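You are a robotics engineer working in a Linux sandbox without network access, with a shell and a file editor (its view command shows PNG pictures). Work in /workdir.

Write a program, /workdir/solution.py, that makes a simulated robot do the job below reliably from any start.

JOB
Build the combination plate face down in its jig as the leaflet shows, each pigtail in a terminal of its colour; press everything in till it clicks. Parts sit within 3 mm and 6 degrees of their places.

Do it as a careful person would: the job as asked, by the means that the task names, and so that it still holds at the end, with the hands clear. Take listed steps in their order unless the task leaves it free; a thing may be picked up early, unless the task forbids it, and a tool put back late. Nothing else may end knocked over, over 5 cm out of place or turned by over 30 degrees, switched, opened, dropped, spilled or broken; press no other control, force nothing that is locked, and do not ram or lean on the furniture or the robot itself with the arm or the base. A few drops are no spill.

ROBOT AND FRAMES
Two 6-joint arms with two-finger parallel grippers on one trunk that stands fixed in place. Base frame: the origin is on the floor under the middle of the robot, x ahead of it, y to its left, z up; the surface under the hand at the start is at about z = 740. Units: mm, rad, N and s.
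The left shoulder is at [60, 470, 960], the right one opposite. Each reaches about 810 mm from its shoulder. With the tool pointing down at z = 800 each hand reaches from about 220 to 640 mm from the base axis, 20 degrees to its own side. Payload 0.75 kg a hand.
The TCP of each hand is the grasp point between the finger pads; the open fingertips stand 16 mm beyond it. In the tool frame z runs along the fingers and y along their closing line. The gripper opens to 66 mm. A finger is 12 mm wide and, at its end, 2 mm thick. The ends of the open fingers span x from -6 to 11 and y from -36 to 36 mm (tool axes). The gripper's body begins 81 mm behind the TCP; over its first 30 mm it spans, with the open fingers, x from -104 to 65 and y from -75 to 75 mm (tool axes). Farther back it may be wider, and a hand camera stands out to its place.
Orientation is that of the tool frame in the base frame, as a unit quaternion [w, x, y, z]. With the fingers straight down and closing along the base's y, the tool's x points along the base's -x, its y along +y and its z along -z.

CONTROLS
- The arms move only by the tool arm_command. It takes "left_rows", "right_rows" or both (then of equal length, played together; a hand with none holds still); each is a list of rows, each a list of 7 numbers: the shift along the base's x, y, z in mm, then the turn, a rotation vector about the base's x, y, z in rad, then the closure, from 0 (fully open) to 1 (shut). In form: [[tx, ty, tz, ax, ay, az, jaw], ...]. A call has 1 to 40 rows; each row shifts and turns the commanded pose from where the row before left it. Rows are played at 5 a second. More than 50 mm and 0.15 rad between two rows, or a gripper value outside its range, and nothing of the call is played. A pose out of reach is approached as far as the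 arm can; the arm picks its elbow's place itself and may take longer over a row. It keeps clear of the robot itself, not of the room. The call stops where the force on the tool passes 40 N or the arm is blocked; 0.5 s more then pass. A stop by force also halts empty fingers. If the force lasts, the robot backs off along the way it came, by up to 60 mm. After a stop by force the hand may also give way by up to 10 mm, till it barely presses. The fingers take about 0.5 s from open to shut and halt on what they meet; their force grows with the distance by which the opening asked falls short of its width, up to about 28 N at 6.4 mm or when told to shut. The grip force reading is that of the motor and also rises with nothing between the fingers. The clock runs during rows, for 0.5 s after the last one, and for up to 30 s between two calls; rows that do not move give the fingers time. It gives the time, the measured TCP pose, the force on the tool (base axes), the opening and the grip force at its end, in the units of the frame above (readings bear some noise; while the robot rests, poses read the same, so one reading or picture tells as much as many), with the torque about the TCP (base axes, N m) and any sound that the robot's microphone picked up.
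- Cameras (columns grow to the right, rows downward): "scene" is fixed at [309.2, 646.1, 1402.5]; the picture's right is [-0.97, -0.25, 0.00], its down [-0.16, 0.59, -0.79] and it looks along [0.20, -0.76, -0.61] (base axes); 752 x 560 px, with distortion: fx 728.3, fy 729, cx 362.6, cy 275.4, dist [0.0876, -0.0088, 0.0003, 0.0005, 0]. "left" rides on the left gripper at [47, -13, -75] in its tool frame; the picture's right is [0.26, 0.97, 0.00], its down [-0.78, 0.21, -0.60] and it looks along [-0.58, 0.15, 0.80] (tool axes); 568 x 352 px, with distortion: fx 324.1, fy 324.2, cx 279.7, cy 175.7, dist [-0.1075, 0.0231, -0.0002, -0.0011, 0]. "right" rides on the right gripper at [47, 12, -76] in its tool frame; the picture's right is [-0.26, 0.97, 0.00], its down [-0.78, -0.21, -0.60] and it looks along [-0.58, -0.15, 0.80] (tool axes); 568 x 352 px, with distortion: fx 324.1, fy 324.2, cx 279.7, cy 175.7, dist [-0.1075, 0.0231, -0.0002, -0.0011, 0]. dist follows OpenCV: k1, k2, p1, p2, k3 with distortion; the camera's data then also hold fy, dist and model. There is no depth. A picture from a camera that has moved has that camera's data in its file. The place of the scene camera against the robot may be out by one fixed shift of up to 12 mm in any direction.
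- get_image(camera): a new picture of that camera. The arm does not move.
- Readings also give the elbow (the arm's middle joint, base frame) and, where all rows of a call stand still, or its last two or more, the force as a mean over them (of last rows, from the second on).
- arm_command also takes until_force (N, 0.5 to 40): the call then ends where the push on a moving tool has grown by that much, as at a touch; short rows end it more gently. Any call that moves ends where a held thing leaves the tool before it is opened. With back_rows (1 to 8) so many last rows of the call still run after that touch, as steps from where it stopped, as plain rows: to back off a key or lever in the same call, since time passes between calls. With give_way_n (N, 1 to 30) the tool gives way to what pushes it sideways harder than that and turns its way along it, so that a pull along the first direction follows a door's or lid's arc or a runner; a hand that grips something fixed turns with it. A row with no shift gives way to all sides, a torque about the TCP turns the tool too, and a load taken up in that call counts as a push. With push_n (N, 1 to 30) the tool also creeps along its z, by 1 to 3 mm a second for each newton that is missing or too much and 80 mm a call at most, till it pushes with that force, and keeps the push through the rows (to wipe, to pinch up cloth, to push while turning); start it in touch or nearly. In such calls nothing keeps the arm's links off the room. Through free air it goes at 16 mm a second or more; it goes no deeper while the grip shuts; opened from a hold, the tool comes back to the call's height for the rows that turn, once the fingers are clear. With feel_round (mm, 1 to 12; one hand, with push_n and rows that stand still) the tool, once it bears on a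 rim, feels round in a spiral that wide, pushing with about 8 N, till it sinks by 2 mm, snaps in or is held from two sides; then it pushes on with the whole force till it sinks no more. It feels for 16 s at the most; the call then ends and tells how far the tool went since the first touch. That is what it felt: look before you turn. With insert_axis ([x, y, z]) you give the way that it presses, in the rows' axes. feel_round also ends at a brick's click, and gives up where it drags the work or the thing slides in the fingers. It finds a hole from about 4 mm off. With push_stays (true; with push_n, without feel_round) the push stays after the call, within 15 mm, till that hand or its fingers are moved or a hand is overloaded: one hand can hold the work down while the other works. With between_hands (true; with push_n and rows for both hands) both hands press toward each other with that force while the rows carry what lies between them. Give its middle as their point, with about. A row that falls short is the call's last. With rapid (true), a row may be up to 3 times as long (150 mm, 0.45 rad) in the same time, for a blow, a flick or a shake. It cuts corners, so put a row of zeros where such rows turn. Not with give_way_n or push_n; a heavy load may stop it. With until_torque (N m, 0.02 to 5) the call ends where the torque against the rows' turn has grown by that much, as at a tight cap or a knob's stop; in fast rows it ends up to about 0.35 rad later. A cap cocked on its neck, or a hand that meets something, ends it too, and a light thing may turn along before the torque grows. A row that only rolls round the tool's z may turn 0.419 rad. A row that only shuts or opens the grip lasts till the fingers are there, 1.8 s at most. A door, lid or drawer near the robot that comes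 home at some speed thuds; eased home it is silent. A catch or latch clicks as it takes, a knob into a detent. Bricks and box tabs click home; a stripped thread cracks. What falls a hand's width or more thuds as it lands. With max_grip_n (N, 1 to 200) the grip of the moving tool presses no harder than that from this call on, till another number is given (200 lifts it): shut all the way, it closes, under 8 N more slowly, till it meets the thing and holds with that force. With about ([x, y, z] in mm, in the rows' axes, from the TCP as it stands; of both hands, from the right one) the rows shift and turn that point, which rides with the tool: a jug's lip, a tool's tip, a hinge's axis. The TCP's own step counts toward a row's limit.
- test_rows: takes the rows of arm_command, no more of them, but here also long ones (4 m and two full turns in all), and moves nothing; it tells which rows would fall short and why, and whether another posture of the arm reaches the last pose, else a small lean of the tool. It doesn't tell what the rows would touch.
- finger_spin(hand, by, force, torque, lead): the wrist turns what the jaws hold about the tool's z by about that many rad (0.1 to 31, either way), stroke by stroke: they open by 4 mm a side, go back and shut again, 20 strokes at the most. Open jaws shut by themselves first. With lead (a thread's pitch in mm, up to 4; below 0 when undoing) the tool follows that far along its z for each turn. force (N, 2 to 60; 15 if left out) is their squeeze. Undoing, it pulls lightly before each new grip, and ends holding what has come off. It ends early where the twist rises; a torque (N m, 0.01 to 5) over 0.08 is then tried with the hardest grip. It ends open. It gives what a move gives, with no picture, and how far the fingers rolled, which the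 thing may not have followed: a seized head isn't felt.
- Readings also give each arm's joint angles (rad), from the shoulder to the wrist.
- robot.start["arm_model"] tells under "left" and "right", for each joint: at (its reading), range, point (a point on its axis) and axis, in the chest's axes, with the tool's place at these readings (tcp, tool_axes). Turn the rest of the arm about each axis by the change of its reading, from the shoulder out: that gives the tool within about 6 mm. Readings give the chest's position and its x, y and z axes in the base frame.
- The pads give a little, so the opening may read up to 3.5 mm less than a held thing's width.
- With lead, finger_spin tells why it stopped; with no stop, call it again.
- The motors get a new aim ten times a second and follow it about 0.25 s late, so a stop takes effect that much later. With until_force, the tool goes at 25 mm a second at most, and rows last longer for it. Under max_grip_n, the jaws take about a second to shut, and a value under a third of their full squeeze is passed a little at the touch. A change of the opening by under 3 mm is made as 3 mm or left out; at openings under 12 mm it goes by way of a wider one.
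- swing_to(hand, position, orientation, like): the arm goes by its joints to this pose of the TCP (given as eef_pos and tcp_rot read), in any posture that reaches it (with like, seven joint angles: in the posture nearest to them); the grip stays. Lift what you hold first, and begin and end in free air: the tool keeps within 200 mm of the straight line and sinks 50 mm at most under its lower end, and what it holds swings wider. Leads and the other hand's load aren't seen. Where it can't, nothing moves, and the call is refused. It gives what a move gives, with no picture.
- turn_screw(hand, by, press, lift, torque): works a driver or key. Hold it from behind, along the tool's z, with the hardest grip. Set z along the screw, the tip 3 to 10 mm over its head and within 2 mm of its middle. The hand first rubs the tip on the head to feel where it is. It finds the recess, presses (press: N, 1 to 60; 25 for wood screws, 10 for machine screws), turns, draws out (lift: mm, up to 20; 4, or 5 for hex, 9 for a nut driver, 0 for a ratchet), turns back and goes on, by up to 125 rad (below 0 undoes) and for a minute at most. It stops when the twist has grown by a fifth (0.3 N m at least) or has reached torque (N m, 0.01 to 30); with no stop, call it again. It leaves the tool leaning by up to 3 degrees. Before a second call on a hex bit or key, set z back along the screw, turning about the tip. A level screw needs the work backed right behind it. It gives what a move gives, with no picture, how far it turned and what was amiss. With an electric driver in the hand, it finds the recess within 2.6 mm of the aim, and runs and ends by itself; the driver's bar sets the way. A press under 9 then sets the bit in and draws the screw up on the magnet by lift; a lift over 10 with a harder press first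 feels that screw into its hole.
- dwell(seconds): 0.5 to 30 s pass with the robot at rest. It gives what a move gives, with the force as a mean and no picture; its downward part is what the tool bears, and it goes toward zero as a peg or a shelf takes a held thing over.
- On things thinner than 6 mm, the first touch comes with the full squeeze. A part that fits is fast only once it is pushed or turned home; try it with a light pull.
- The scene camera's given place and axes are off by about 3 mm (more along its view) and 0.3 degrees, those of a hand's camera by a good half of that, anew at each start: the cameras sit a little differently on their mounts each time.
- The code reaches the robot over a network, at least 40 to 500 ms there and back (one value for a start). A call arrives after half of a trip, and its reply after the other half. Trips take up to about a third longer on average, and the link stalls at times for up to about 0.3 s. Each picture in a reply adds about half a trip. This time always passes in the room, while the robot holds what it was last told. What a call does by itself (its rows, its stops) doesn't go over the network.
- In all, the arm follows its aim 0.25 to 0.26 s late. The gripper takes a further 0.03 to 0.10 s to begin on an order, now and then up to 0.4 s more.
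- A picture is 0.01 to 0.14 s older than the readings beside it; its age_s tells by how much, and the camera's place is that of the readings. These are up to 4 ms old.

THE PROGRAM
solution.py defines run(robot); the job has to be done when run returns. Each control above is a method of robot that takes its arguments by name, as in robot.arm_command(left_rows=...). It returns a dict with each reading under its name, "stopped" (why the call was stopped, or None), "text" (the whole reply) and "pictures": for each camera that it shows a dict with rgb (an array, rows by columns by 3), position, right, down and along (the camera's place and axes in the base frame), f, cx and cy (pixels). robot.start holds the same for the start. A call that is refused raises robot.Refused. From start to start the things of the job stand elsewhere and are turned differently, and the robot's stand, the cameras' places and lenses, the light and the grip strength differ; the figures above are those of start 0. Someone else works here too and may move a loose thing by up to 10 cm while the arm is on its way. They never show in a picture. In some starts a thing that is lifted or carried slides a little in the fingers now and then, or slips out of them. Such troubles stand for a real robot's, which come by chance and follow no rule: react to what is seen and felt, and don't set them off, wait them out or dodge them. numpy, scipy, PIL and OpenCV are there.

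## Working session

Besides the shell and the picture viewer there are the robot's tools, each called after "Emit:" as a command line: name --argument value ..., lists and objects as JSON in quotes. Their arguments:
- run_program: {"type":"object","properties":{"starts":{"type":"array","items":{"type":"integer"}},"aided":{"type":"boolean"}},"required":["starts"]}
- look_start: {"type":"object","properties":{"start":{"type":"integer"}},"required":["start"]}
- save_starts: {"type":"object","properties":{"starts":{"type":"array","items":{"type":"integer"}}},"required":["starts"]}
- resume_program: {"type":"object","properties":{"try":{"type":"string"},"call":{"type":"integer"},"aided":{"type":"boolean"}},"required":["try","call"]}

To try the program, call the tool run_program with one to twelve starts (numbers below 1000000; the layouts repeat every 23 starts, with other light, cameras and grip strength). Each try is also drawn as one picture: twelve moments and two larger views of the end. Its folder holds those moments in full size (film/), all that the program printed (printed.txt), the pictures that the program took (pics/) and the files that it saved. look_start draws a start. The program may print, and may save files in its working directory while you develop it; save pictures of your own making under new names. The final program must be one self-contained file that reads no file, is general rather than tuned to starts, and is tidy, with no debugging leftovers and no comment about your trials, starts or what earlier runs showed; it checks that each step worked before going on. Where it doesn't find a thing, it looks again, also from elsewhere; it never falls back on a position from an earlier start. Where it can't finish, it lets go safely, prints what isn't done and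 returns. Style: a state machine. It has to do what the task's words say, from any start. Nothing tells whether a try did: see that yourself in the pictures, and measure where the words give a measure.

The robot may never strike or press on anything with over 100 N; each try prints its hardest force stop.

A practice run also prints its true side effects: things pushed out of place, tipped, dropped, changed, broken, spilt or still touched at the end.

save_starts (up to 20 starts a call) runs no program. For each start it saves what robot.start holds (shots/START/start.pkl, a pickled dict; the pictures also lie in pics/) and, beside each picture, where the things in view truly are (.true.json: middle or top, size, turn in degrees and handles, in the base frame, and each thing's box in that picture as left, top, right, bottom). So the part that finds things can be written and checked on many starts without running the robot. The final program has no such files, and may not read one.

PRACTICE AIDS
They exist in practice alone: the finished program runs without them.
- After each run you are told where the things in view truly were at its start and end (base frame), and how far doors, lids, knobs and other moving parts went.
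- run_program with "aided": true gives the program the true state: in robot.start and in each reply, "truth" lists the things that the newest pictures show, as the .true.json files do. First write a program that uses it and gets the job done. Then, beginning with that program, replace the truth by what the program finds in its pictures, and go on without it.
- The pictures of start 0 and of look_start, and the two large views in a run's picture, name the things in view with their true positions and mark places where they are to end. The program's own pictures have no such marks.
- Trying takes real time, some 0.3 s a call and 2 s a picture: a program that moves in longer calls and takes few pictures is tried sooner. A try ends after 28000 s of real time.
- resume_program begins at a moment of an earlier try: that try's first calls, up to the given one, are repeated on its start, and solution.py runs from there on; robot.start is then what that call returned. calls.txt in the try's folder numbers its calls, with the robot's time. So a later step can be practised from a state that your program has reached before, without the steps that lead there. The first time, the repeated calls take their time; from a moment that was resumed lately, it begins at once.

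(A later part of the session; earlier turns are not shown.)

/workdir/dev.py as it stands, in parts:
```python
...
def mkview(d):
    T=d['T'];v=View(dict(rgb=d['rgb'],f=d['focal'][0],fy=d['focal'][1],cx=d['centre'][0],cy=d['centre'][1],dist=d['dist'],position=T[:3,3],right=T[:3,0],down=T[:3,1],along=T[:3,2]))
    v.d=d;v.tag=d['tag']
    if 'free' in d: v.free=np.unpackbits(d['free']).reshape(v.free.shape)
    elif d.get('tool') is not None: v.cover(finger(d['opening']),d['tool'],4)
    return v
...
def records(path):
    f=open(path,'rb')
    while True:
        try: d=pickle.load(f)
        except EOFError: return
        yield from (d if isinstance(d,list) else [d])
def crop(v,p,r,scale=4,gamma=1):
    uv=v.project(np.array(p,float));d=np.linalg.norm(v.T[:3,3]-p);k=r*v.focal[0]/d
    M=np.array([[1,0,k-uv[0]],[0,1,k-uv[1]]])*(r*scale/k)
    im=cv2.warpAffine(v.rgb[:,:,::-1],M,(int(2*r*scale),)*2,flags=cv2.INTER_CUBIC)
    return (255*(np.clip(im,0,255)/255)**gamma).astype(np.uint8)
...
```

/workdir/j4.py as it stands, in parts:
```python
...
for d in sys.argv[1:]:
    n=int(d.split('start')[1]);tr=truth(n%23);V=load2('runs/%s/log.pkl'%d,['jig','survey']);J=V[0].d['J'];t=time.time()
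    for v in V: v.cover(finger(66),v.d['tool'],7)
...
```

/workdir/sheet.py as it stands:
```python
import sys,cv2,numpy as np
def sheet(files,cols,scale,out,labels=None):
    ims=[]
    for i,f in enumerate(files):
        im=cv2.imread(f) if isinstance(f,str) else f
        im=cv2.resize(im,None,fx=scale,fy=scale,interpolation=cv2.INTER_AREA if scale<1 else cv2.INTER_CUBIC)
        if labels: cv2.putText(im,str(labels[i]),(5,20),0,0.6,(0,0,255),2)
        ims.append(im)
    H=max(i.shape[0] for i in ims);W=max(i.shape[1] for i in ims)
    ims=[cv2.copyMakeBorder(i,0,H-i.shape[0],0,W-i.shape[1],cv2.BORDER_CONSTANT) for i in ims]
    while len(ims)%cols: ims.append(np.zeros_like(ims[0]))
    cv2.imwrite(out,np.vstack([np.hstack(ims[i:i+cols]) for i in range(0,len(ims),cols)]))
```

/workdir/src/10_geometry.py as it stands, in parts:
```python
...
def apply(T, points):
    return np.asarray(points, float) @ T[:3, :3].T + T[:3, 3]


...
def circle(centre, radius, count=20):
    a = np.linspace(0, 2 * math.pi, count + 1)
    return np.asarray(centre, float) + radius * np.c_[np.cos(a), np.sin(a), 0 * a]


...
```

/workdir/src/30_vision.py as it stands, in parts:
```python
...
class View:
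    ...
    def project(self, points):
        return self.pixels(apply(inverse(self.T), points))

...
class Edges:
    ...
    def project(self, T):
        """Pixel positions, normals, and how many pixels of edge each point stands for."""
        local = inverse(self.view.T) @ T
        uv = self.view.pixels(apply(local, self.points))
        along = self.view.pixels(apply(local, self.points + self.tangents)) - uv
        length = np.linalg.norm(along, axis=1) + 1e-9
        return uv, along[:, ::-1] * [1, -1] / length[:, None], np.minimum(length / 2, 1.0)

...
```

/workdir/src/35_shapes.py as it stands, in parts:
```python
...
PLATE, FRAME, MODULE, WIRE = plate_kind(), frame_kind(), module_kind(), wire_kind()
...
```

```bash
cd /workdir; cat dev.py | head -80; cat dev2.py; cat src/30_vision.py
```

```text
import glob,pickle,json,sys
src=''.join(open(f).read() for f in sorted(glob.glob('/workdir/src/*.py')))
exec(compile(src,'sol','exec'))
def note(*a,level=1): print(*a)
def keep(*a,**k): pass
def twist(A,B): return '[%.1f %.1f %.1f | %.1f %.1f %.1f]'%tuple(difference(A,B)*[1,1,1,57.3,57.3,57.3])
from sheet import sheet
np.set_printoptions(precision=2,suppress=True,linewidth=200)
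def draw(view,items,scale=3,crop=True,gamma=1.0,pad=25,others=()):
    im=(255*(np.clip(view.rgb[:,:,::-1],0,255)/255)**gamma).astype(np.uint8)
    im=cv2.resize(im,None,fx=scale,fy=scale,interpolation=cv2.INTER_CUBIC);all_=[]
    cols=[(0,0,255),(255,0,0),(255,0,255),(0,160,0),(0,255,255),(255,255,0)]
    for k,(shape,T) in enumerate(items):
        e=Edges(view,shape,T,[o for j,o in enumerate(items) if j!=k]+list(others))
        if not len(e): continue
        uv=e.project(T)[0];all_.append(uv)
        for u in uv: cv2.circle(im,tuple(np.rint(((u+.5)*scale-.5)*4).astype(int)),4 if scale>=2 else 2,cols[k%6],-1,cv2.LINE_AA,2)
    if crop and all_:
        uv=np.vstack(all_);a=np.maximum(uv.min(0)-pad,0)*scale;b=(uv.max(0)+pad)*scale
        im=im[int(a[1]):int(b[1]),int(a[0]):int(b[0])]
    return im
import base
def load(path,tags=None):
    out=[]
    for tag,side,o,im in pickle.load(open(path,'rb')):
        if tags and not any(tag.startswith(t) for t in tags): continue
        v=View(im['pictures'][side]);v.tag=tag;v.side=side;v.o=o;v.truth=im.get('truth');v.T0=v.T.copy()
        tool=v.T@inverse(pose([46.7,11.5 if side=='right' else -12,-74.5],base.CAMR[side]))
        v.cover(finger(o[side+'_gripper_width']),tool,7);out.append(v)
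    return out
from scipy.spatial import cKDTree
def rectify(v,T,xr,yr,z,s=5,gamma=1,grid=10):
    xs=np.arange(xr[0],xr[1],1/s);ys=np.arange(yr[0],yr[1],1/s)
    P=np.stack(np.broadcast_arrays(xs[None,:],ys[::-1,None],z),-1)
    uv=v.project(apply(T,P));im=sample(v.rgb.astype(np.float32),uv)
    im=np.ascontiguousarray((255*(im[:,:,::-1]/255)**gamma).astype(np.uint8))
    for x in range(int(math.ceil(xr[0]/grid))*grid,int(xr[1]),grid):
        for y in range(int(math.ceil(yr[0]/grid))*grid,int(yr[1]),grid):
            c=(int((x-xr[0])*s),int((yr[1]-y)*s)-1);cv2.circle(im,c,3 if x==0 or y==0 else 1,(0,0,255),-1)
    return im
def tune(make,p,items,free,iters=6,reach=2,prior=spread(5,3),others=lambda v:(),quiet=False):
    """items: list of [view,T]"""
    p=dict(p)
    for it in range(iters):
        S=make(**p);D=[]
        for k in free:
            S2=make(**{**p,k:p[k]+1e-3});d,i=cKDTree(S2.points).query(S.points);dd=(S2.points[i]-S.points)/1e-3;dd[d>5e-3]=0;D.append(dd)
        tree=cKDTree(S.points);n=len(free);H=np.eye(n)*0.5;g=np.zeros(n);sup=[]
        for item in items:
            v,T=item;f=fit_shape([v],S,T,prior,others(v),reaches=(reach+.5,reach,1.5));item[1]=T=f.T;sup.append(f.support)
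            e=Edges(v,S,T,others(v));idx=tree.query(e.points)[1];off,st,w,nr=e.match(T,reach);J=e.slopes(T,nr)
            A=np.stack([((d[idx]@T[:3,:3].T)*J[:,:3]).sum(1) for d in D],1);W=st*w/(1+(off/(reach/2))**2)**2
            Hp=J.T@(J*W[:,None])+prior;B=A.T@(J*W[:,None]);M=np.linalg.inv(Hp)
            H+=A.T@(A*W[:,None])-B@M@B.T;g+=A.T@(W*off)-B@M@(J.T@(W*off))
        dp=np.linalg.solve(H,g)
        for k,x in zip(free,dp): p[k]+=x
    print('support %.3f'%np.mean(sup),', '.join('%s=%.2f(%.2f)'%(k,p[k],s) for k,s in zip(free,np.sqrt(np.diag(np.linalg.inv(H))))))
    return p
def mkview(d):
    T=d['T'];v=View(dict(rgb=d['rgb'],f=d['focal'][0],fy=d['focal'][1],cx=d['centre'][0],cy=d['centre'][1],dist=d['dist'],position=T[:3,3],right=T[:3,0],down=T[:3,1],along=T[:3,2]))
    v.d=d;v.tag=d['tag']
    if 'free' in d: v.free=np.unpackbits(d['free']).reshape(v.free.shape)
    elif d.get('tool') is not None: v.cover(finger(d['opening']),d['tool'],4)
    return v
def load2(path,tags=None):
    return [mkview(d) for d in records(path) if 'rgb' in d and (not tags or any(d['tag'].startswith(t) for t in tags))]
def records(path):
    f=open(path,'rb')
    while True:
        try: d=pickle.load(f)
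        except EOFError: return
        yield from (d if isinstance(d,list) else [d])
def crop(v,p,r,scale=4,gamma=1):
    uv=v.project(np.array(p,float));d=np.linalg.norm(v.T[:3,3]-p);k=r*v.focal[0]/d
    M=np.array([[1,0,k-uv[0]],[0,1,k-uv[1]]])*(r*scale/k)
    im=cv2.warpAffine(v.rgb[:,:,::-1],M,(int(2*r*scale),)*2,flags=cv2.INTER_CUBIC)
    return (255*(np.clip(im,0,255)/255)**gamma).astype(np.uint8)
def tune2(make,p,views,T,free,iters=6,reach=2,others=(),pp=0.5,pprior=spread(3,2)):
    p=dict(p);n=len(free);T0=T
    for it in range(iters):
from dev import *
_n=note
exec(open('exp.py').read().replace("_out=open('out.txt','w');_all=open('all.txt','w')","_out=_all=None").replace("_log=open('log.pkl','wb')",""))
print=builtins.print
def note(*a,level=1): print(*a)
import dev;dev.note=note
class Fake:
    start=None;Refused=Exception
def job(path): return restore(Fake,'/workdir/runs/'+path+'.pkl')[0]


# ---------------------------------------------------------------------------
# Pictures, and fitting a shape's edges to them.
# ---------------------------------------------------------------------------

OPPONENT = np.array([[0.33, 0.34, 0.33], [0.9, -0.9, 0.0], [0.35, 0.35, -0.7]], np.float32)
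GRADIENT_STEPS = 32


def sample(image, uv):
    """The image, interpolated at an array of pixel positions."""
    uv = np.asarray(uv, np.float32)
    flat = uv.reshape(-1, 2)
    flat = np.vstack([flat, np.zeros((-len(flat) % 256, 2), np.float32)]).reshape(-1, 256, 2)
    values = cv2.remap(image, flat, None, cv2.INTER_LINEAR, borderMode=cv2.BORDER_REPLICATE)
    values = values.reshape((-1,) + image.shape[2:])[:uv.size // 2]
    return values.reshape(uv.shape[:-1] + image.shape[2:])


class View:
    """One picture, with its camera's lens and pose."""

    def __init__(self, picture):
        self.rgb = np.asarray(picture['rgb'], np.uint8)
        self.focal = np.array([picture['f'], picture.get('fy', picture['f'])])
        self.centre = np.array([picture['cx'], picture['cy']])
        self.dist = np.array(picture.get('dist', [0] * 5), float)
        axes = np.array([picture['right'], picture['down'], picture['along']], float).T
        self.T = pose(picture['position'], Rotation.from_matrix(axes).as_matrix())
        self.size = np.array(self.rgb.shape[1::-1])
        self.free = np.zeros(self.rgb.shape[:2], np.uint8)
        self.free[3:-3, 3:-3] = 1
        level = np.percentile(self.rgb[::4, ::4, 1], 70)
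        smooth = cv2.GaussianBlur(self.rgb.astype(np.float32), (0, 0), 0.7) @ OPPONENT.T * (150 / max(level, 30))
        self.dx, self.dy = (np.rint(cv2.Sobel(smooth, -1, *order, scale=GRADIENT_STEPS / 8)).astype(np.int16)
                            for order in ((1, 0), (0, 1)))

    def tones(self, blur=1.0):
        """For each pixel its brightness, redness and blueness, as logarithms."""
        r, g, b = np.moveaxis(np.log(cv2.GaussianBlur(self.rgb.astype(np.float32), (0, 0), blur) + 4), -1, 0)
        return np.stack([g, r - g, b - g], -1)

    def pixels(self, local):
        """Pixel positions of points given in the camera's frame."""
        xy = local[..., :2] / np.maximum(local[..., 2:], 1.0)
        xy = np.clip(xy, -3, 3)
        k1, k2, p1, p2, k3 = self.dist
        x, y = xy[..., 0], xy[..., 1]
        r2 = np.minimum(x * x + y * y, 2.0)
        radial = 1 + r2 * (k1 + r2 * (k2 + r2 * k3))
        bent = np.stack([x * radial + 2 * p1 * x * y + p2 * (r2 + 2 * x * x),
                         y * radial + 2 * p2 * x * y + p1 * (r2 + 2 * y * y)], -1)
        return bent * self.focal + self.centre

    def project(self, points):
        return self.pixels(apply(inverse(self.T), points))

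    def rays(self, uv):
        K = np.array([[self.focal[0], 0, self.centre[0]], [0, self.focal[1], self.centre[1]], [0, 0, 1]])
        xy = cv2.undistortPoints(np.asarray(uv, float).reshape(-1, 1, 2), K, self.dist).reshape(-1, 2)
        return unit(np.c_[xy, np.ones(len(xy))]) @ self.T[:3, :3].T

    def on_level(self, uv, z):
        rays = self.rays(uv)
        return self.T[:3, 3] + rays * ((z - self.T[2, 3]) / np.minimum(rays[:, 2:], -1e-3))

    def is_free(self, uv):
        ij = np.clip(np.rint(uv), 0, self.size - 1).astype(int)
        return self.free[ij[..., 1], ij[..., 0]] > 0

    def silhouette(self, solids, T):
        mask = np.zeros_like(self.free)
        to_camera = inverse(self.T) @ T
        for solid in solids:
            local = apply(to_camera, solid)
            if local[:, 2].min() > 5:
                outline = cv2.convexHull(np.rint(self.pixels(local) * 8).astype(np.int32))
                cv2.fillConvexPoly(mask, outline, 1, shift=3)
        return mask

    def cover(self, solids, T, margin=3):
        """Leave out the pixels behind these solids."""
        kernel = np.ones((2 * margin + 1,) * 2, np.uint8)
        self.free[cv2.dilate(self.silhouette(solids, T), kernel) > 0] = 0

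    def contrast(self, uv, normals):
        """Strength of an edge across the given normals, per pixel."""
        across = sample(self.dx, uv) * normals[..., :1] + sample(self.dy, uv) * normals[..., 1:]
        return np.linalg.norm(across, axis=-1) * self.is_free(uv) / GRADIENT_STEPS


class Edges:
    """The edge points of a shape that one view can see."""

    def __init__(self, view, shape, T, others=()):
        self.view = view
        eye = view.T[:3, 3]
        points, tangents = shape.outline(apply(inverse(T), eye))
        world = apply(T, points)
        seen = view.is_free(view.project(world)) & (apply(inverse(view.T), world)[:, 2] > 20)
        for other, place in [(shape, T)] + list(others):
            into = inverse(place)
            seen[seen] = ~other.hides(apply(into, eye), apply(into, world[seen]))
        self.points, self.tangents = points[seen], tangents[seen]

    def __len__(self):
        return len(self.points)

    def project(self, T):
        """Pixel positions, normals, and how many pixels of edge each point stands for."""
        local = inverse(self.view.T) @ T
        uv = self.view.pixels(apply(local, self.points))
        along = self.view.pixels(apply(local, self.points + self.tangents)) - uv
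        length = np.linalg.norm(along, axis=1) + 1e-9
        return uv, along[:, ::-1] * [1, -1] / length[:, None], np.minimum(length / 2, 1.0)

    def best_shift(self, T, reach):
        """The shift of the picture, within reach pixels, that puts the most contrast on the edges, and its merit."""
        uv, normals, weight = self.project(T)
        every = slice(None, None, max(1, len(uv) // 250))
        uv, normals, weight = uv[every], normals[every], weight[every]
        steps = np.arange(-reach, reach + 0.1, 1.0 if reach < 10 else 1.5)
        shifts = np.stack(np.meshgrid(steps, steps), -1).reshape(-1, 2)
        contrast = self.view.contrast(uv + shifts[:, None], normals[None])
        merit = (contrast / (contrast + 6)) @ weight / weight.sum() * (1 - 0.08 * (shifts ** 2).sum(1) / reach ** 2)
        return shifts[np.argmax(merit)], merit.max()

    def match(self, T, reach):
        """For each point: offset to the nearest strong edge along its normal, and a weight."""
        uv, normals, weight = self.project(T)
        steps = np.arange(-reach - 0.5, reach + 0.6, 0.5)
        probes = uv[:, None] + steps[:, None] * normals[:, None]
        side = normals[:, None, ::-1] * [1, -1]
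        contrast = sum(self.view.contrast(probes + k * side, normals[:, None]) for k in (-1, 0, 1)) / 3
        left, mid, right = contrast[:, :-2], contrast[:, 1:-1], contrast[:, 2:]
        peak = (mid >= left) & (mid > right) & (np.minimum(left, right) > 0)
        strength = np.where(peak, mid ** 2 / (mid ** 2 + 25), 0)
        best = np.argmax(strength * np.exp(-(steps[1:-1] / reach) ** 2), 1)
        left, mid, right, strength = (a[np.arange(len(uv)), best] for a in (left, mid, right, strength))
        fine = np.clip(0.25 * (right - left) / np.maximum(2 * mid - left - right, 1e-6), -0.25, 0.25)
        return steps[1:-1][best] + fine, strength, weight, normals

    def slopes(self, T, normals):
        """Pixels moved along the normals per unit of each component of a twist of T."""
        into = inverse(self.view.T)
        arms = self.points @ T[:3, :3].T
        local = apply(into, arms + T[:3, 3])
        uv = self.view.pixels(local)
        moved = [((self.view.pixels(local + 0.1 * axis) - uv) * normals).sum(1) * 10 for axis in into[:3, :3].T]
        linear = np.stack(moved, 1)
        return np.hstack([linear, np.cross(arms, linear)])


class Fit:
    """A pose found in pictures: its information matrix and the share of edges that agree."""

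    def __init__(self, T, information, support, count):
        self.T, self.information, self.support, self.count = T, information, support, count


def spread(shift, turn, height=None, yaw=None):
    """Information matrix of a pose that is known to about so many mm and degrees."""
    sigma = [shift, shift, height or shift, turn * DEG, turn * DEG, (yaw or turn) * DEG]
    return np.diag(1 / np.square(sigma))


def fit_shape(views, shape, guess, prior, others=(), reaches=(5, 3.5, 2.5, 2, 1.5, 1.5)):
    """Refine the pose of a shape by its edges, starting from guess and held near it by prior."""
    T = guess
    information, support, count = np.zeros((6, 6)), 0.0, 0.0
    for step, reach in enumerate(reaches):
        if step % 2 == 0:
            seen = [e for e in (Edges(v, shape, T, others) for v in views) if len(e) >= 5]
        if not seen:
            return Fit(T, np.zeros((6, 6)), 0.0, 0.0)
        matches = [e.match(T, reach) for e in seen]
        J = np.vstack([e.slopes(T, m[3]) for e, m in zip(seen, matches)])
        offset, strength, weight = (np.concatenate([m[k] for m in matches]) for k in range(3))
        twist = np.zeros(6)
        for scale in (reach, reach / 2, reach / 3):
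            miss = offset - J @ twist
            trust = strength * weight / (1 + (miss / scale) ** 2) ** 2
            information = J.T @ (J * trust[:, None])
            twist = np.linalg.solve(information + prior, J.T @ (trust * offset) - prior @ difference(T, guess))
        T = nudged(T, twist)
        count = weight.sum()
        support = (strength * weight * (np.abs(offset - J @ twist) < 1.0)).sum() / count
    return Fit(T, information, support, count)


def search_shape(views, shape, guesses, prior, reach, others=(), kept=5):
    """Fits of a shape, best first, from rough guesses that may be out by reach mm."""
    ranked = []
    for T in guesses:
        H, g, score = prior.copy(), np.zeros(6), 0.0
        for view in views:
            edges = Edges(view, shape, T, others)
            if len(edges) >= 10:
                shift, merit = edges.best_shift(T, reach * view.focal[0] / np.linalg.norm(view.T[:3, 3] - T[:3, 3]))
                normals = edges.project(T)[1]
                J = edges.slopes(T, normals)[:, :3]
                H[:3, :3] += J.T @ J / 50
                g[:3] += J.T @ (normals @ shift) / 50
                score += merit
        ranked.append((score, nudged(T, np.linalg.solve(H, g))))
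    ranked.sort(key=lambda entry: -entry[0])
    fits = [fit_shape(views, shape, T, prior, others, (8, 6, 4, 3, 2, 2, 1.5, 1.5)) for _, T in ranked[:kept]]
    return sorted(fits, key=lambda fit: -fit.support)
```

```bash
cd /workdir; cat > seq.py <<'E'
"""seq.py RUN TAG FROM TO [radius] [scale] [cols]: crops of logged views round the fitted part"""
from dev import *
run,tag,a,b=sys.argv[1],sys.argv[2],int(sys.argv[3]),int(sys.argv[4])
r=float(sys.argv[5]) if len(sys.argv)>5 else 55;s=float(sys.argv[6]) if len(sys.argv)>6 else 3;cols=int(sys.argv[7]) if len(sys.argv)>7 else 4
ims=[]
for d in records('runs/%s/log.pkl'%run):
    if a<=d['n']<=b and d['tag'].startswith(tag):
        v=mkview(d);k=WIRE if 'pig' in d['tag'] else MODULE;c=apply(d['P'],k.centre)
        im=crop(v,c,r,s,0.8);uv=v.project(c);f=s*np.linalg.norm(v.T[:3,3]-c)/v.focal[0]
        if k is WIRE:
            for z in (0,11,65,76): cv2.circle(im,tuple(np.rint((v.project(apply(d['P'],[0,0,z]))-uv)*f+r*s).astype(int)),2,(255,0,255),-1)
        cv2.putText(im,'%d %s'%(d['n'],d['side']),(3,14),0,.5,(0,0,255),1);ims.append(im)
ims+=[np.zeros_like(ims[0])]*(-len(ims)%cols)
cv2.imwrite('o.png',np.vstack([np.hstack(ims[i:i+cols]) for i in range(0,len(ims),cols)]))
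E
python seq.py 038_start20 held 1300 1324 60 3; grep -n "held 0.84 n76" -B3 -A3 runs/038_start20/all.txt | cut -c1-200
```

```text
558-      lower [0.69 0.02 0.94] 3.2
559-  take miss 0.5 left -0.9 [-0.7 -0.1 -1.0 | 0.2 -0.1 -0.7]
560-    width 2.2 of 3.5
561:  held 0.84 n76 [-0.5 0.1 1.2 | 3.0 -0.2 0.0] dist 208
562-  held 0.67 n71 [1.0 3.1 -6.1 | 5.1 -1.6 -0.2] dist 215
563-[1324] Trouble: the yellow pigtail has turned too far in the hand
564-  held 0.87 n66 [-2.6 -0.8 7.0 | -2.0 4.6 0.0] dist 259
```

View /workdir/o.png

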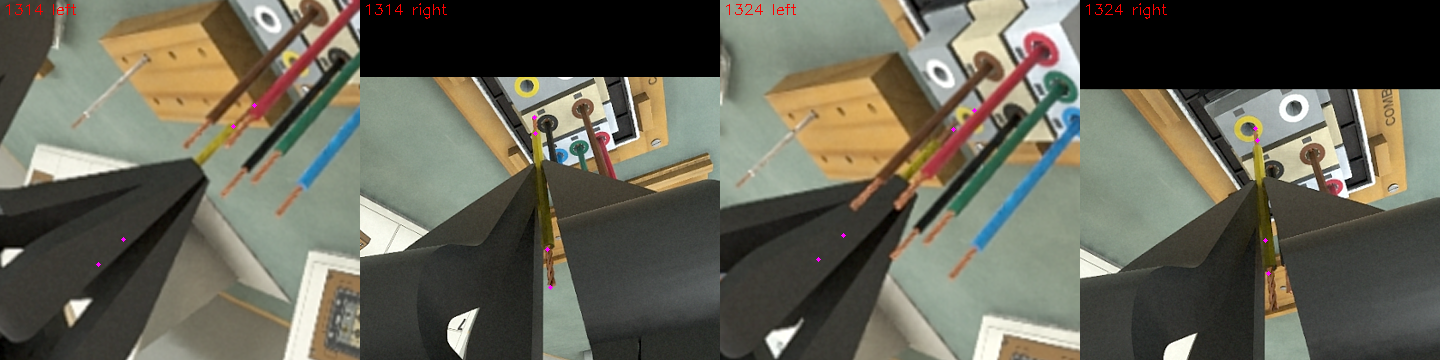

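```bash
cd /workdir; for s in 1 3 7 9 11 12 20; do echo "== $s"; awk '/Step: fit pigtail/{p=1} p&&/locate .* pigtail/{c=$2} p&&/enter miss/{m=$3} p&&/entered left/{l=$3} p&&/pressed/{s=($0~/snap/)?"ok":"FAIL"; printf "%s(m%s l%s F%s %s) ", c,m,l,$2,s}' runs/038_start$s/out.txt; echo; done; cat src/55_find.py | sed -n 1,400p | grep -n "def \|^[A-Z]"; grep -n "class Shape" -A75 src/10_geometry.py
```

```text
== 1
blue(m0.2 l12.4 F21 FAIL) blue(m0.7 l13.5 F10 ok) green(m3.1 l17.1 F13 ok) red(m0.5 l3.4 F13 ok) black(m0.5 l4.2 F10 ok) brown(m0.4 l9.0 F13 ok) yellow(m0.4 l12.4 F10 ok) white(m0.7 l17.3 F21 FAIL) white(m0.3 l12.4 F21 FAIL) white(m0.4 l10.0 F21 FAIL) white(m1.0 l6.9 F19 FAIL) 
== 3
blue(m0.4 l2.3 F13 ok) green(m0.4 l3.1 F15 ok) red(m0.4 l3.1 F10 ok) black(m0.6 l12.2 F21 FAIL) black(m1.2 l3.3 F17 ok) brown(m0.4 l12.1 F21 FAIL) brown(m2.0 l10.3 F10 ok) yellow(m0.4 l3.9 F15 ok) white(m0.8 l2.4 F21 FAIL) white(m0.4 l4.5 F17 ok) 
== 7
blue(m2.6 l4.5 F10 ok) green(m0.1 l12.6 F13 ok) red(m0.0 l3.0 F17 ok) black(m0.4 l10.2 F10 ok) brown(m0.3 l3.3 F21 FAIL) brown(m0.4 l4.7 F21 FAIL) brown(m0.6 l3.7 F21 FAIL) brown(m1.5 l3.2 F10 ok) yellow(m0.5 l13.1 F21 FAIL) yellow(m0.7 l13.2 F13 ok) white(m0.2 l2.8 F21 FAIL) white(m2.3 l17.1 F21 FAIL) white(m0.5 l29.6 F21 FAIL) white(m1.7 l11.3 F21 FAIL) 
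== 9
blue(m0.5 l3.2 F10 ok) green(m0.3 l4.6 F15 ok) red(m0.4 l4.2 F13 ok) black(m0.4 l3.3 F13 ok) brown(m0.1 l0.9 F13 ok) yellow(m0.5 l1.9 F15 ok) white(m0.1 l15.9 F21 FAIL) white(m2.0 l15.0 F21 FAIL) white(m1.9 l7.6 F21 FAIL) white(m0.3 l21.8 F15 ok) 
== 11
blue(m0.5 l12.0 F21 FAIL) green(m0.1 l12.3 F21 FAIL) 
== 12
blue(m0.4 l2.2 F13 ok) green(m0.4 l-0.6 F15 ok) red(m0.4 l2.7 F21 FAIL) red(m0.5 l2.8 F21 FAIL) red(m1.3 l3.8 F21 FAIL) red(m0.5 l3.1 F21 FAIL) red(m0.1 l-2.9 F15 ok) black(m1.4 l9.6 F21 FAIL) black(m0.1 l12.6 F21 FAIL) 
== 20
blue(m0.4 l4.4 F13 ok) green(m0.8 l12.5 F10 ok) red(m1.1 l1.2 F13 ok) black(m0.4 l4.4 F13 ok) brown(m2.5 l12.3 F13 ok) yellow(m2.6 l15.1 F21 FAIL) yellow(m0.1 l4.9 F21 FAIL) 
7:UNKNOWN_TOP = TABLE_Z + 95
8:STAND_SLOPE, STAND_TOP = 1.9, TABLE_Z + 290
11:RING_TONES = {'blue': (-0.2, -0.72, 0.18), 'green': (-0.48, -0.74, -0.2), 'red': (-1.0, 0.9, 0.18),
14:WIRE_TONES = {'blue': (-0.45, -0.97, 0.41), 'green': (-0.75, -0.55, -0.37), 'red': (-1.5, 1.45, 0.12),
19:def variations(T, yaws, tilt=0):
25:def evidence(views, surface, z):
35:def spot_jig(views):
47:def jig_in(view, guess):
59:def clearest(views, point, count):
61:    def merit(view):
68:def spot_block(views):
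76:def lying_poses(kind, T):
85:def colour_match(views, kind, T, surface):
97:def spot_parts(views, kind, others, terrain):
113:def tone_at(views, points, reference, others=()):
126:def read_module(views, T):
140:def read_pigtails(views, block):
155:def hole_poses(block):
159:def nearby(things, point):
163:def fine_map(height):
167:def unseen_ground():
172:def ground_map(views):
113:class Shape:
114-    """A rigid thing: convex solids, plus lines drawn on them.
115-
116-    It holds sample points along every edge that a camera could see.
117-    """
118-
119-    def __init__(self, solids, lines=(), spacing=2.0):
120-        self.solids = self.bulk = [np.asarray(s, float) for s in solids]
121-        self.corners = np.vstack(self.solids)
122-        hulls = [ConvexHull(s) for s in self.solids]
123-        faces = [np.unique(h.equations.round(6), axis=0) for h in hulls]
124-        most = max(len(f) for f in faces)
125-        self.planes = np.array([np.vstack([f] + [f[:1]] * (most - len(f))) for f in faces])
126-        points, tangents = self._sample([e for h in hulls for e in self._creases(h)], spacing)
127-        real = self._is_crease(points, tangents)
128-        points, tangents = points[real], tangents[real]
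129-        if len(lines):
130-            drawn = self._sample([e for line in lines for e in zip(line[:-1], line[1:])], spacing)
131-            points, tangents = np.vstack([points, drawn[0]]), np.vstack([tangents, drawn[1]])
132-        self.points, self.tangents = points, tangents
133-
134-    @staticmethod
135-    def _creases(hull):
136-        for i, neighbours in enumerate(hull.neighbors):
137-            for k, j in enumerate(neighbours):
138-                if j > i and hull.equations[i, :3] @ hull.equations[j, :3] < 0.95:
139-                    yield hull.points[np.delete(hull.simplices[i], k)]
140-
141-    @staticmethod
142-    def _sample(segments, spacing):
143-        points, tangents = [], []
144-        for a, b in segments:
145-            count = max(1, round(np.linalg.norm(b - a) / spacing))
146-            points.append(a + np.outer((np.arange(count) + 0.5) / count, b - a))
147-            tangents.append(np.tile(unit(b - a), (count, 1)))
148-        return np.vstack(points), np.vstack(tangents)
149-
150-    def _is_crease(self, points, tangents):
151-        u = unit(np.cross(tangents, [0.31, 0.52, 0.79]))
152-        v = np.cross(tangents, u)
153-        filled = sum(self.clearance(points + 0.2 * (math.cos(a) * u + math.sin(a) * v)) < 0
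154-                     for a in np.arange(16) * math.pi / 8)
155-        return (filled != 8) & (filled != 16)
156-
157-    def outline(self, eye):
158-        """Points and tangents of the edges that may show from this eye."""
159-        return self.points, self.tangents
160-
161-    def clearance(self, points):
162-        """Roughly how far each point lies outside the shape."""
163-        height = np.einsum('sfk,nk->nsf', self.planes[..., :3], points) + self.planes[..., 3]
164-        return height.max(2).min(1)
165-
166-    def hides(self, eye, points):
167-        """Whether the shape stands between the eye and each point."""
168-        rays = points - eye
169-        rays *= 1 - 0.4 / np.linalg.norm(rays, axis=1, keepdims=True)
170-        slope = np.einsum('sfk,nk->nsf', self.planes[..., :3], rays)
171-        height = self.planes[..., :3] @ eye + self.planes[..., 3] + 0.03
172-        crossing = -height / np.where(np.abs(slope) < 1e-9, 1e-9, slope)
173-        enter = np.where(slope < 0, crossing, 0).max(2)
174-        leave = np.where(slope >= 0, crossing, 1).min(2)
175-        return (np.maximum(enter, 0) < np.minimum(leave, 1)).any(1)
176-
177-
178-class Rod(Shape):
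179-    """A round rod along z, in sections (from, to, radius). Its outline depends on the eye."""
180-
181-    def __init__(self, sections):
182-        super().__init__([np.vstack([circle((0, 0, z), 0.5 * r, 6)[:-1] for z in (z0 + 0.5, z1 - 0.5)])
183-                          for z0, z1, r in sections])
184-        self.sections = sections
185-        self.bulk = [np.vstack([circle((0, 0, z), r, 8)[:-1] for z in (z0, z1)]) for z0, z1, r in sections]
186-        self.corners = np.vstack(self.bulk)
187-
188-    def outline(self, eye):
```

```bash
cd /workdir; awk '/locate red pigtail/{p=1} p' runs/038_start12/all.txt | grep -v "lower" | head -62 | cut -c1-100; sed -n 186,198p src/10_geometry.py
```

```text
  locate red pigtail 0.83 n105 [ 562.5 -160.6  788.7] moved [-0.2 0.0 0.6 | 0.5 -0.1 0.1]
  move right cost 1.9 width 3.5 own 0.0 lean [31, 30] True [526.  -1. 780.]
  hover 0.69 n23 [-0.8 -0.6 -0.0 | -0.1 0.0 -0.0]
  take miss 0.4 left -0.2 [2.1 2.1 -0.4 | -1.0 -0.5 -0.1]
  take miss 0.7 left -2.8 [-0.9 -0.3 -3.0 | -1.6 0.0 -0.4]
  take miss 0.3 left -0.2 [1.7 3.0 -0.5 | -0.8 -0.8 -0.2]
    width 2.5 of 3.5
  held 0.75 n57 [0.6 0.3 2.8 | 0.4 5.3 -0.2] dist 206
  held 0.75 n52 [-0.4 0.2 -3.7 | -0.3 0.8 0.5] dist 208
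  held 0.83 n51 [0.3 0.4 -3.1 | 0.2 -0.4 0.3] dist 209
  held 0.73 n39 [2.2 0.1 -2.7 | 0.1 -3.3 0.1] dist 209
  enter miss 0.4 [-0.3 -0.2 10.0 | -1.1 -4.3 -0.3]
  entered left 2.7 [0.2 0.1 2.7 | -1.2 -4.6 -0.2] 3.2
    press 4 [2.5 0.5 2.4 | -1.4 -5.4 -0.1] 15.3 []
    press 7 [2.6 0.1 2.6 | -1.6 -5.4 -0.1] 14.4 []
    press 10 [3.0 0.1 2.5 | -1.7 -5.7 -0.1] 16.8 []
    press 13 [4.0 -0.7 2.2 | -1.9 -5.9 -0.1] 18.3 []
    press 15 [4.3 -1.0 2.0 | -2.3 -6.3 -0.1] 22.9 []
    press 17 [4.4 -1.3 2.1 | -2.3 -6.4 -0.1] 20.1 []
    press 19 [4.4 -1.4 2.1 | -2.4 -6.4 -0.1] 22.5 []
    press 21 [5.1 -1.1 1.8 | -2.4 -6.6 -0.2] 26.3 []
  pressed 21 Fz 26 [2.7 2.4 2.6 2.5 2.2 2.  2.1 2.1 1.8] []
  held 0.58 n69 [-7.8 -0.6 1.5 | -0.6 11.0 -0.4] dist 207
  held 0.70 n73 [0.2 0.7 2.0 | 0.5 0.0 0.2] dist 207
  enter miss 0.5 [-0.3 -0.4 15.4 | -0.4 -0.8 -0.3]
  entered left 2.8 [0.0 1.1 2.8 | -0.1 -1.0 -0.2] 2.5
    press 4 [0.5 0.7 2.3 | -0.2 -1.3 -0.0] 6.2 []
    press 7 [-1.7 0.0 -3.9 | -0.3 -1.0 -0.0] 4.4 []
    press 10 [-1.3 1.0 -4.4 | -0.4 -1.1 -0.0] 14.7 []
    press 13 [-0.7 1.2 -4.9 | -0.5 -1.4 -0.0] 17.2 []
    press 15 [-0.5 0.9 -4.9 | -0.6 -1.5 -0.0] 16.6 []
    press 17 [-0.4 0.8 -4.9 | -0.4 -1.6 -0.0] 19.7 []
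    press 19 [-0.5 0.6 -5.0 | -0.6 -1.6 -0.0] 20.3 []
    press 21 [-0.5 0.6 -5.0 | -0.7 -1.6 -0.0] 22.3 []
  pressed 21 Fz 22 [ 2.8  2.3 -3.9 -4.4 -4.9 -4.9 -4.9 -5.  -5. ] []
  held 0.68 n60 [2.6 -0.0 -2.2 | -0.1 -3.7 0.2] dist 207
  held 0.64 n67 [-2.0 0.3 -1.0 | 0.0 3.7 0.3] dist 208
  held 0.64 n66 [2.9 0.7 -1.3 | 0.4 -3.7 0.5] dist 207
  enter miss 1.3 [0.0 1.3 16.7 | -0.5 -3.6 -0.9]
  entered left 3.8 [0.4 1.8 3.8 | -0.4 -4.0 -0.6] 1.8
    press 4 [0.6 0.3 -0.6 | -0.8 -3.8 -0.0] 8.7 []
    press 7 [1.1 0.3 -0.6 | -0.9 -4.0 -0.0] 11.0 []
    press 10 [1.6 0.3 -0.9 | -0.8 -4.2 -0.0] 13.9 []
    press 13 [1.6 0.1 -0.9 | -0.8 -4.2 -0.0] 16.7 []
    press 15 [1.8 0.1 -1.0 | -0.8 -4.3 -0.0] 19.5 []
    press 17 [1.9 0.1 -1.1 | -1.0 -4.5 -0.0] 19.5 []
    press 19 [1.9 0.0 -1.1 | -1.1 -4.5 -0.1] 22.0 []
    press 21 [2.1 -0.1 -1.0 | -1.2 -4.6 -0.1] 22.8 []
  pressed 21 Fz 23 [ 3.8 -0.6 -0.6 -0.9 -0.9 -1.  -1.1 -1.1 -1. ] []
  held 0.61 n73 [-3.7 0.2 0.0 | 0.0 5.0 0.1] dist 208
  held 0.61 n77 [0.9 0.5 4.0 | 0.5 -0.9 -0.1] dist 208
  held 0.65 n74 [0.1 -0.2 0.4 | 0.1 -0.7 -0.3] dist 206
  enter miss 0.5 [0.5 0.1 15.9 | -0.7 -1.6 -0.0]
  entered left 3.1 [-0.5 -0.4 3.1 | -0.8 -1.6 -0.0] 4.6
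    press 4 [-0.3 -0.3 3.1 | -1.2 -1.8 -0.0] 9.1 []
    press 7 [0.3 -0.2 3.0 | -1.3 -2.0 -0.0] 12.4 []
    press 10 [0.5 -0.2 2.9 | -1.3 -2.2 -0.0] 15.5 []
    press 13 [0.5 -0.5 3.1 | -1.4 -2.3 -0.0] 15.8 []
    press 15 [0.6 -0.2 2.9 | -1.8 -2.5 -0.0] 20.5 []
    press 17 [0.7 -0.9 3.0 | -1.8 -2.5 -0.0] 20.3 []
    press 19 [0.6 -0.8 3.0 | -1.7 -2.5 -0.0] 21.1 []
    press 21 [0.8 -0.7 2.9 | -1.8 -2.5 -0.0] 24.4 []
        self.corners = np.vstack(self.bulk)

    def outline(self, eye):
        toward = unit([eye[0], eye[1], 0])
        across = np.cross(UP, toward)
        sides = [(z0 * UP + k * r * across, z1 * UP + k * r * across) for z0, z1, r in self.sections for k in (-1, 1)]
        ends = []
        for z0, z1, r in self.sections:
            for z, outward in ((z0, -1), (z1, 1)):
                if not any(a <= z + outward * 0.1 <= b and wider > r for a, b, wider in self.sections):
                    rim = z * UP - 0.8 * r * toward * np.sign((eye[2] - z) * outward)
                    ends.append((rim - 0.6 * r * across, rim + 0.6 * r * across))
        return [np.vstack(pair) for pair in zip(self._sample(sides, 1.5), self._sample(ends, 0.3))]
```

```bash
cd /workdir; grep -n "Step: fit pigtail" runs/038_start12/out.txt | head -5
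```

```text
210:[940] Step: fit pigtail
227:[1015] Step: fit pigtail
244:[1088] Step: fit pigtail
286:[1340] Step: fit pigtail
303:[1413] Step: fit pigtail
```

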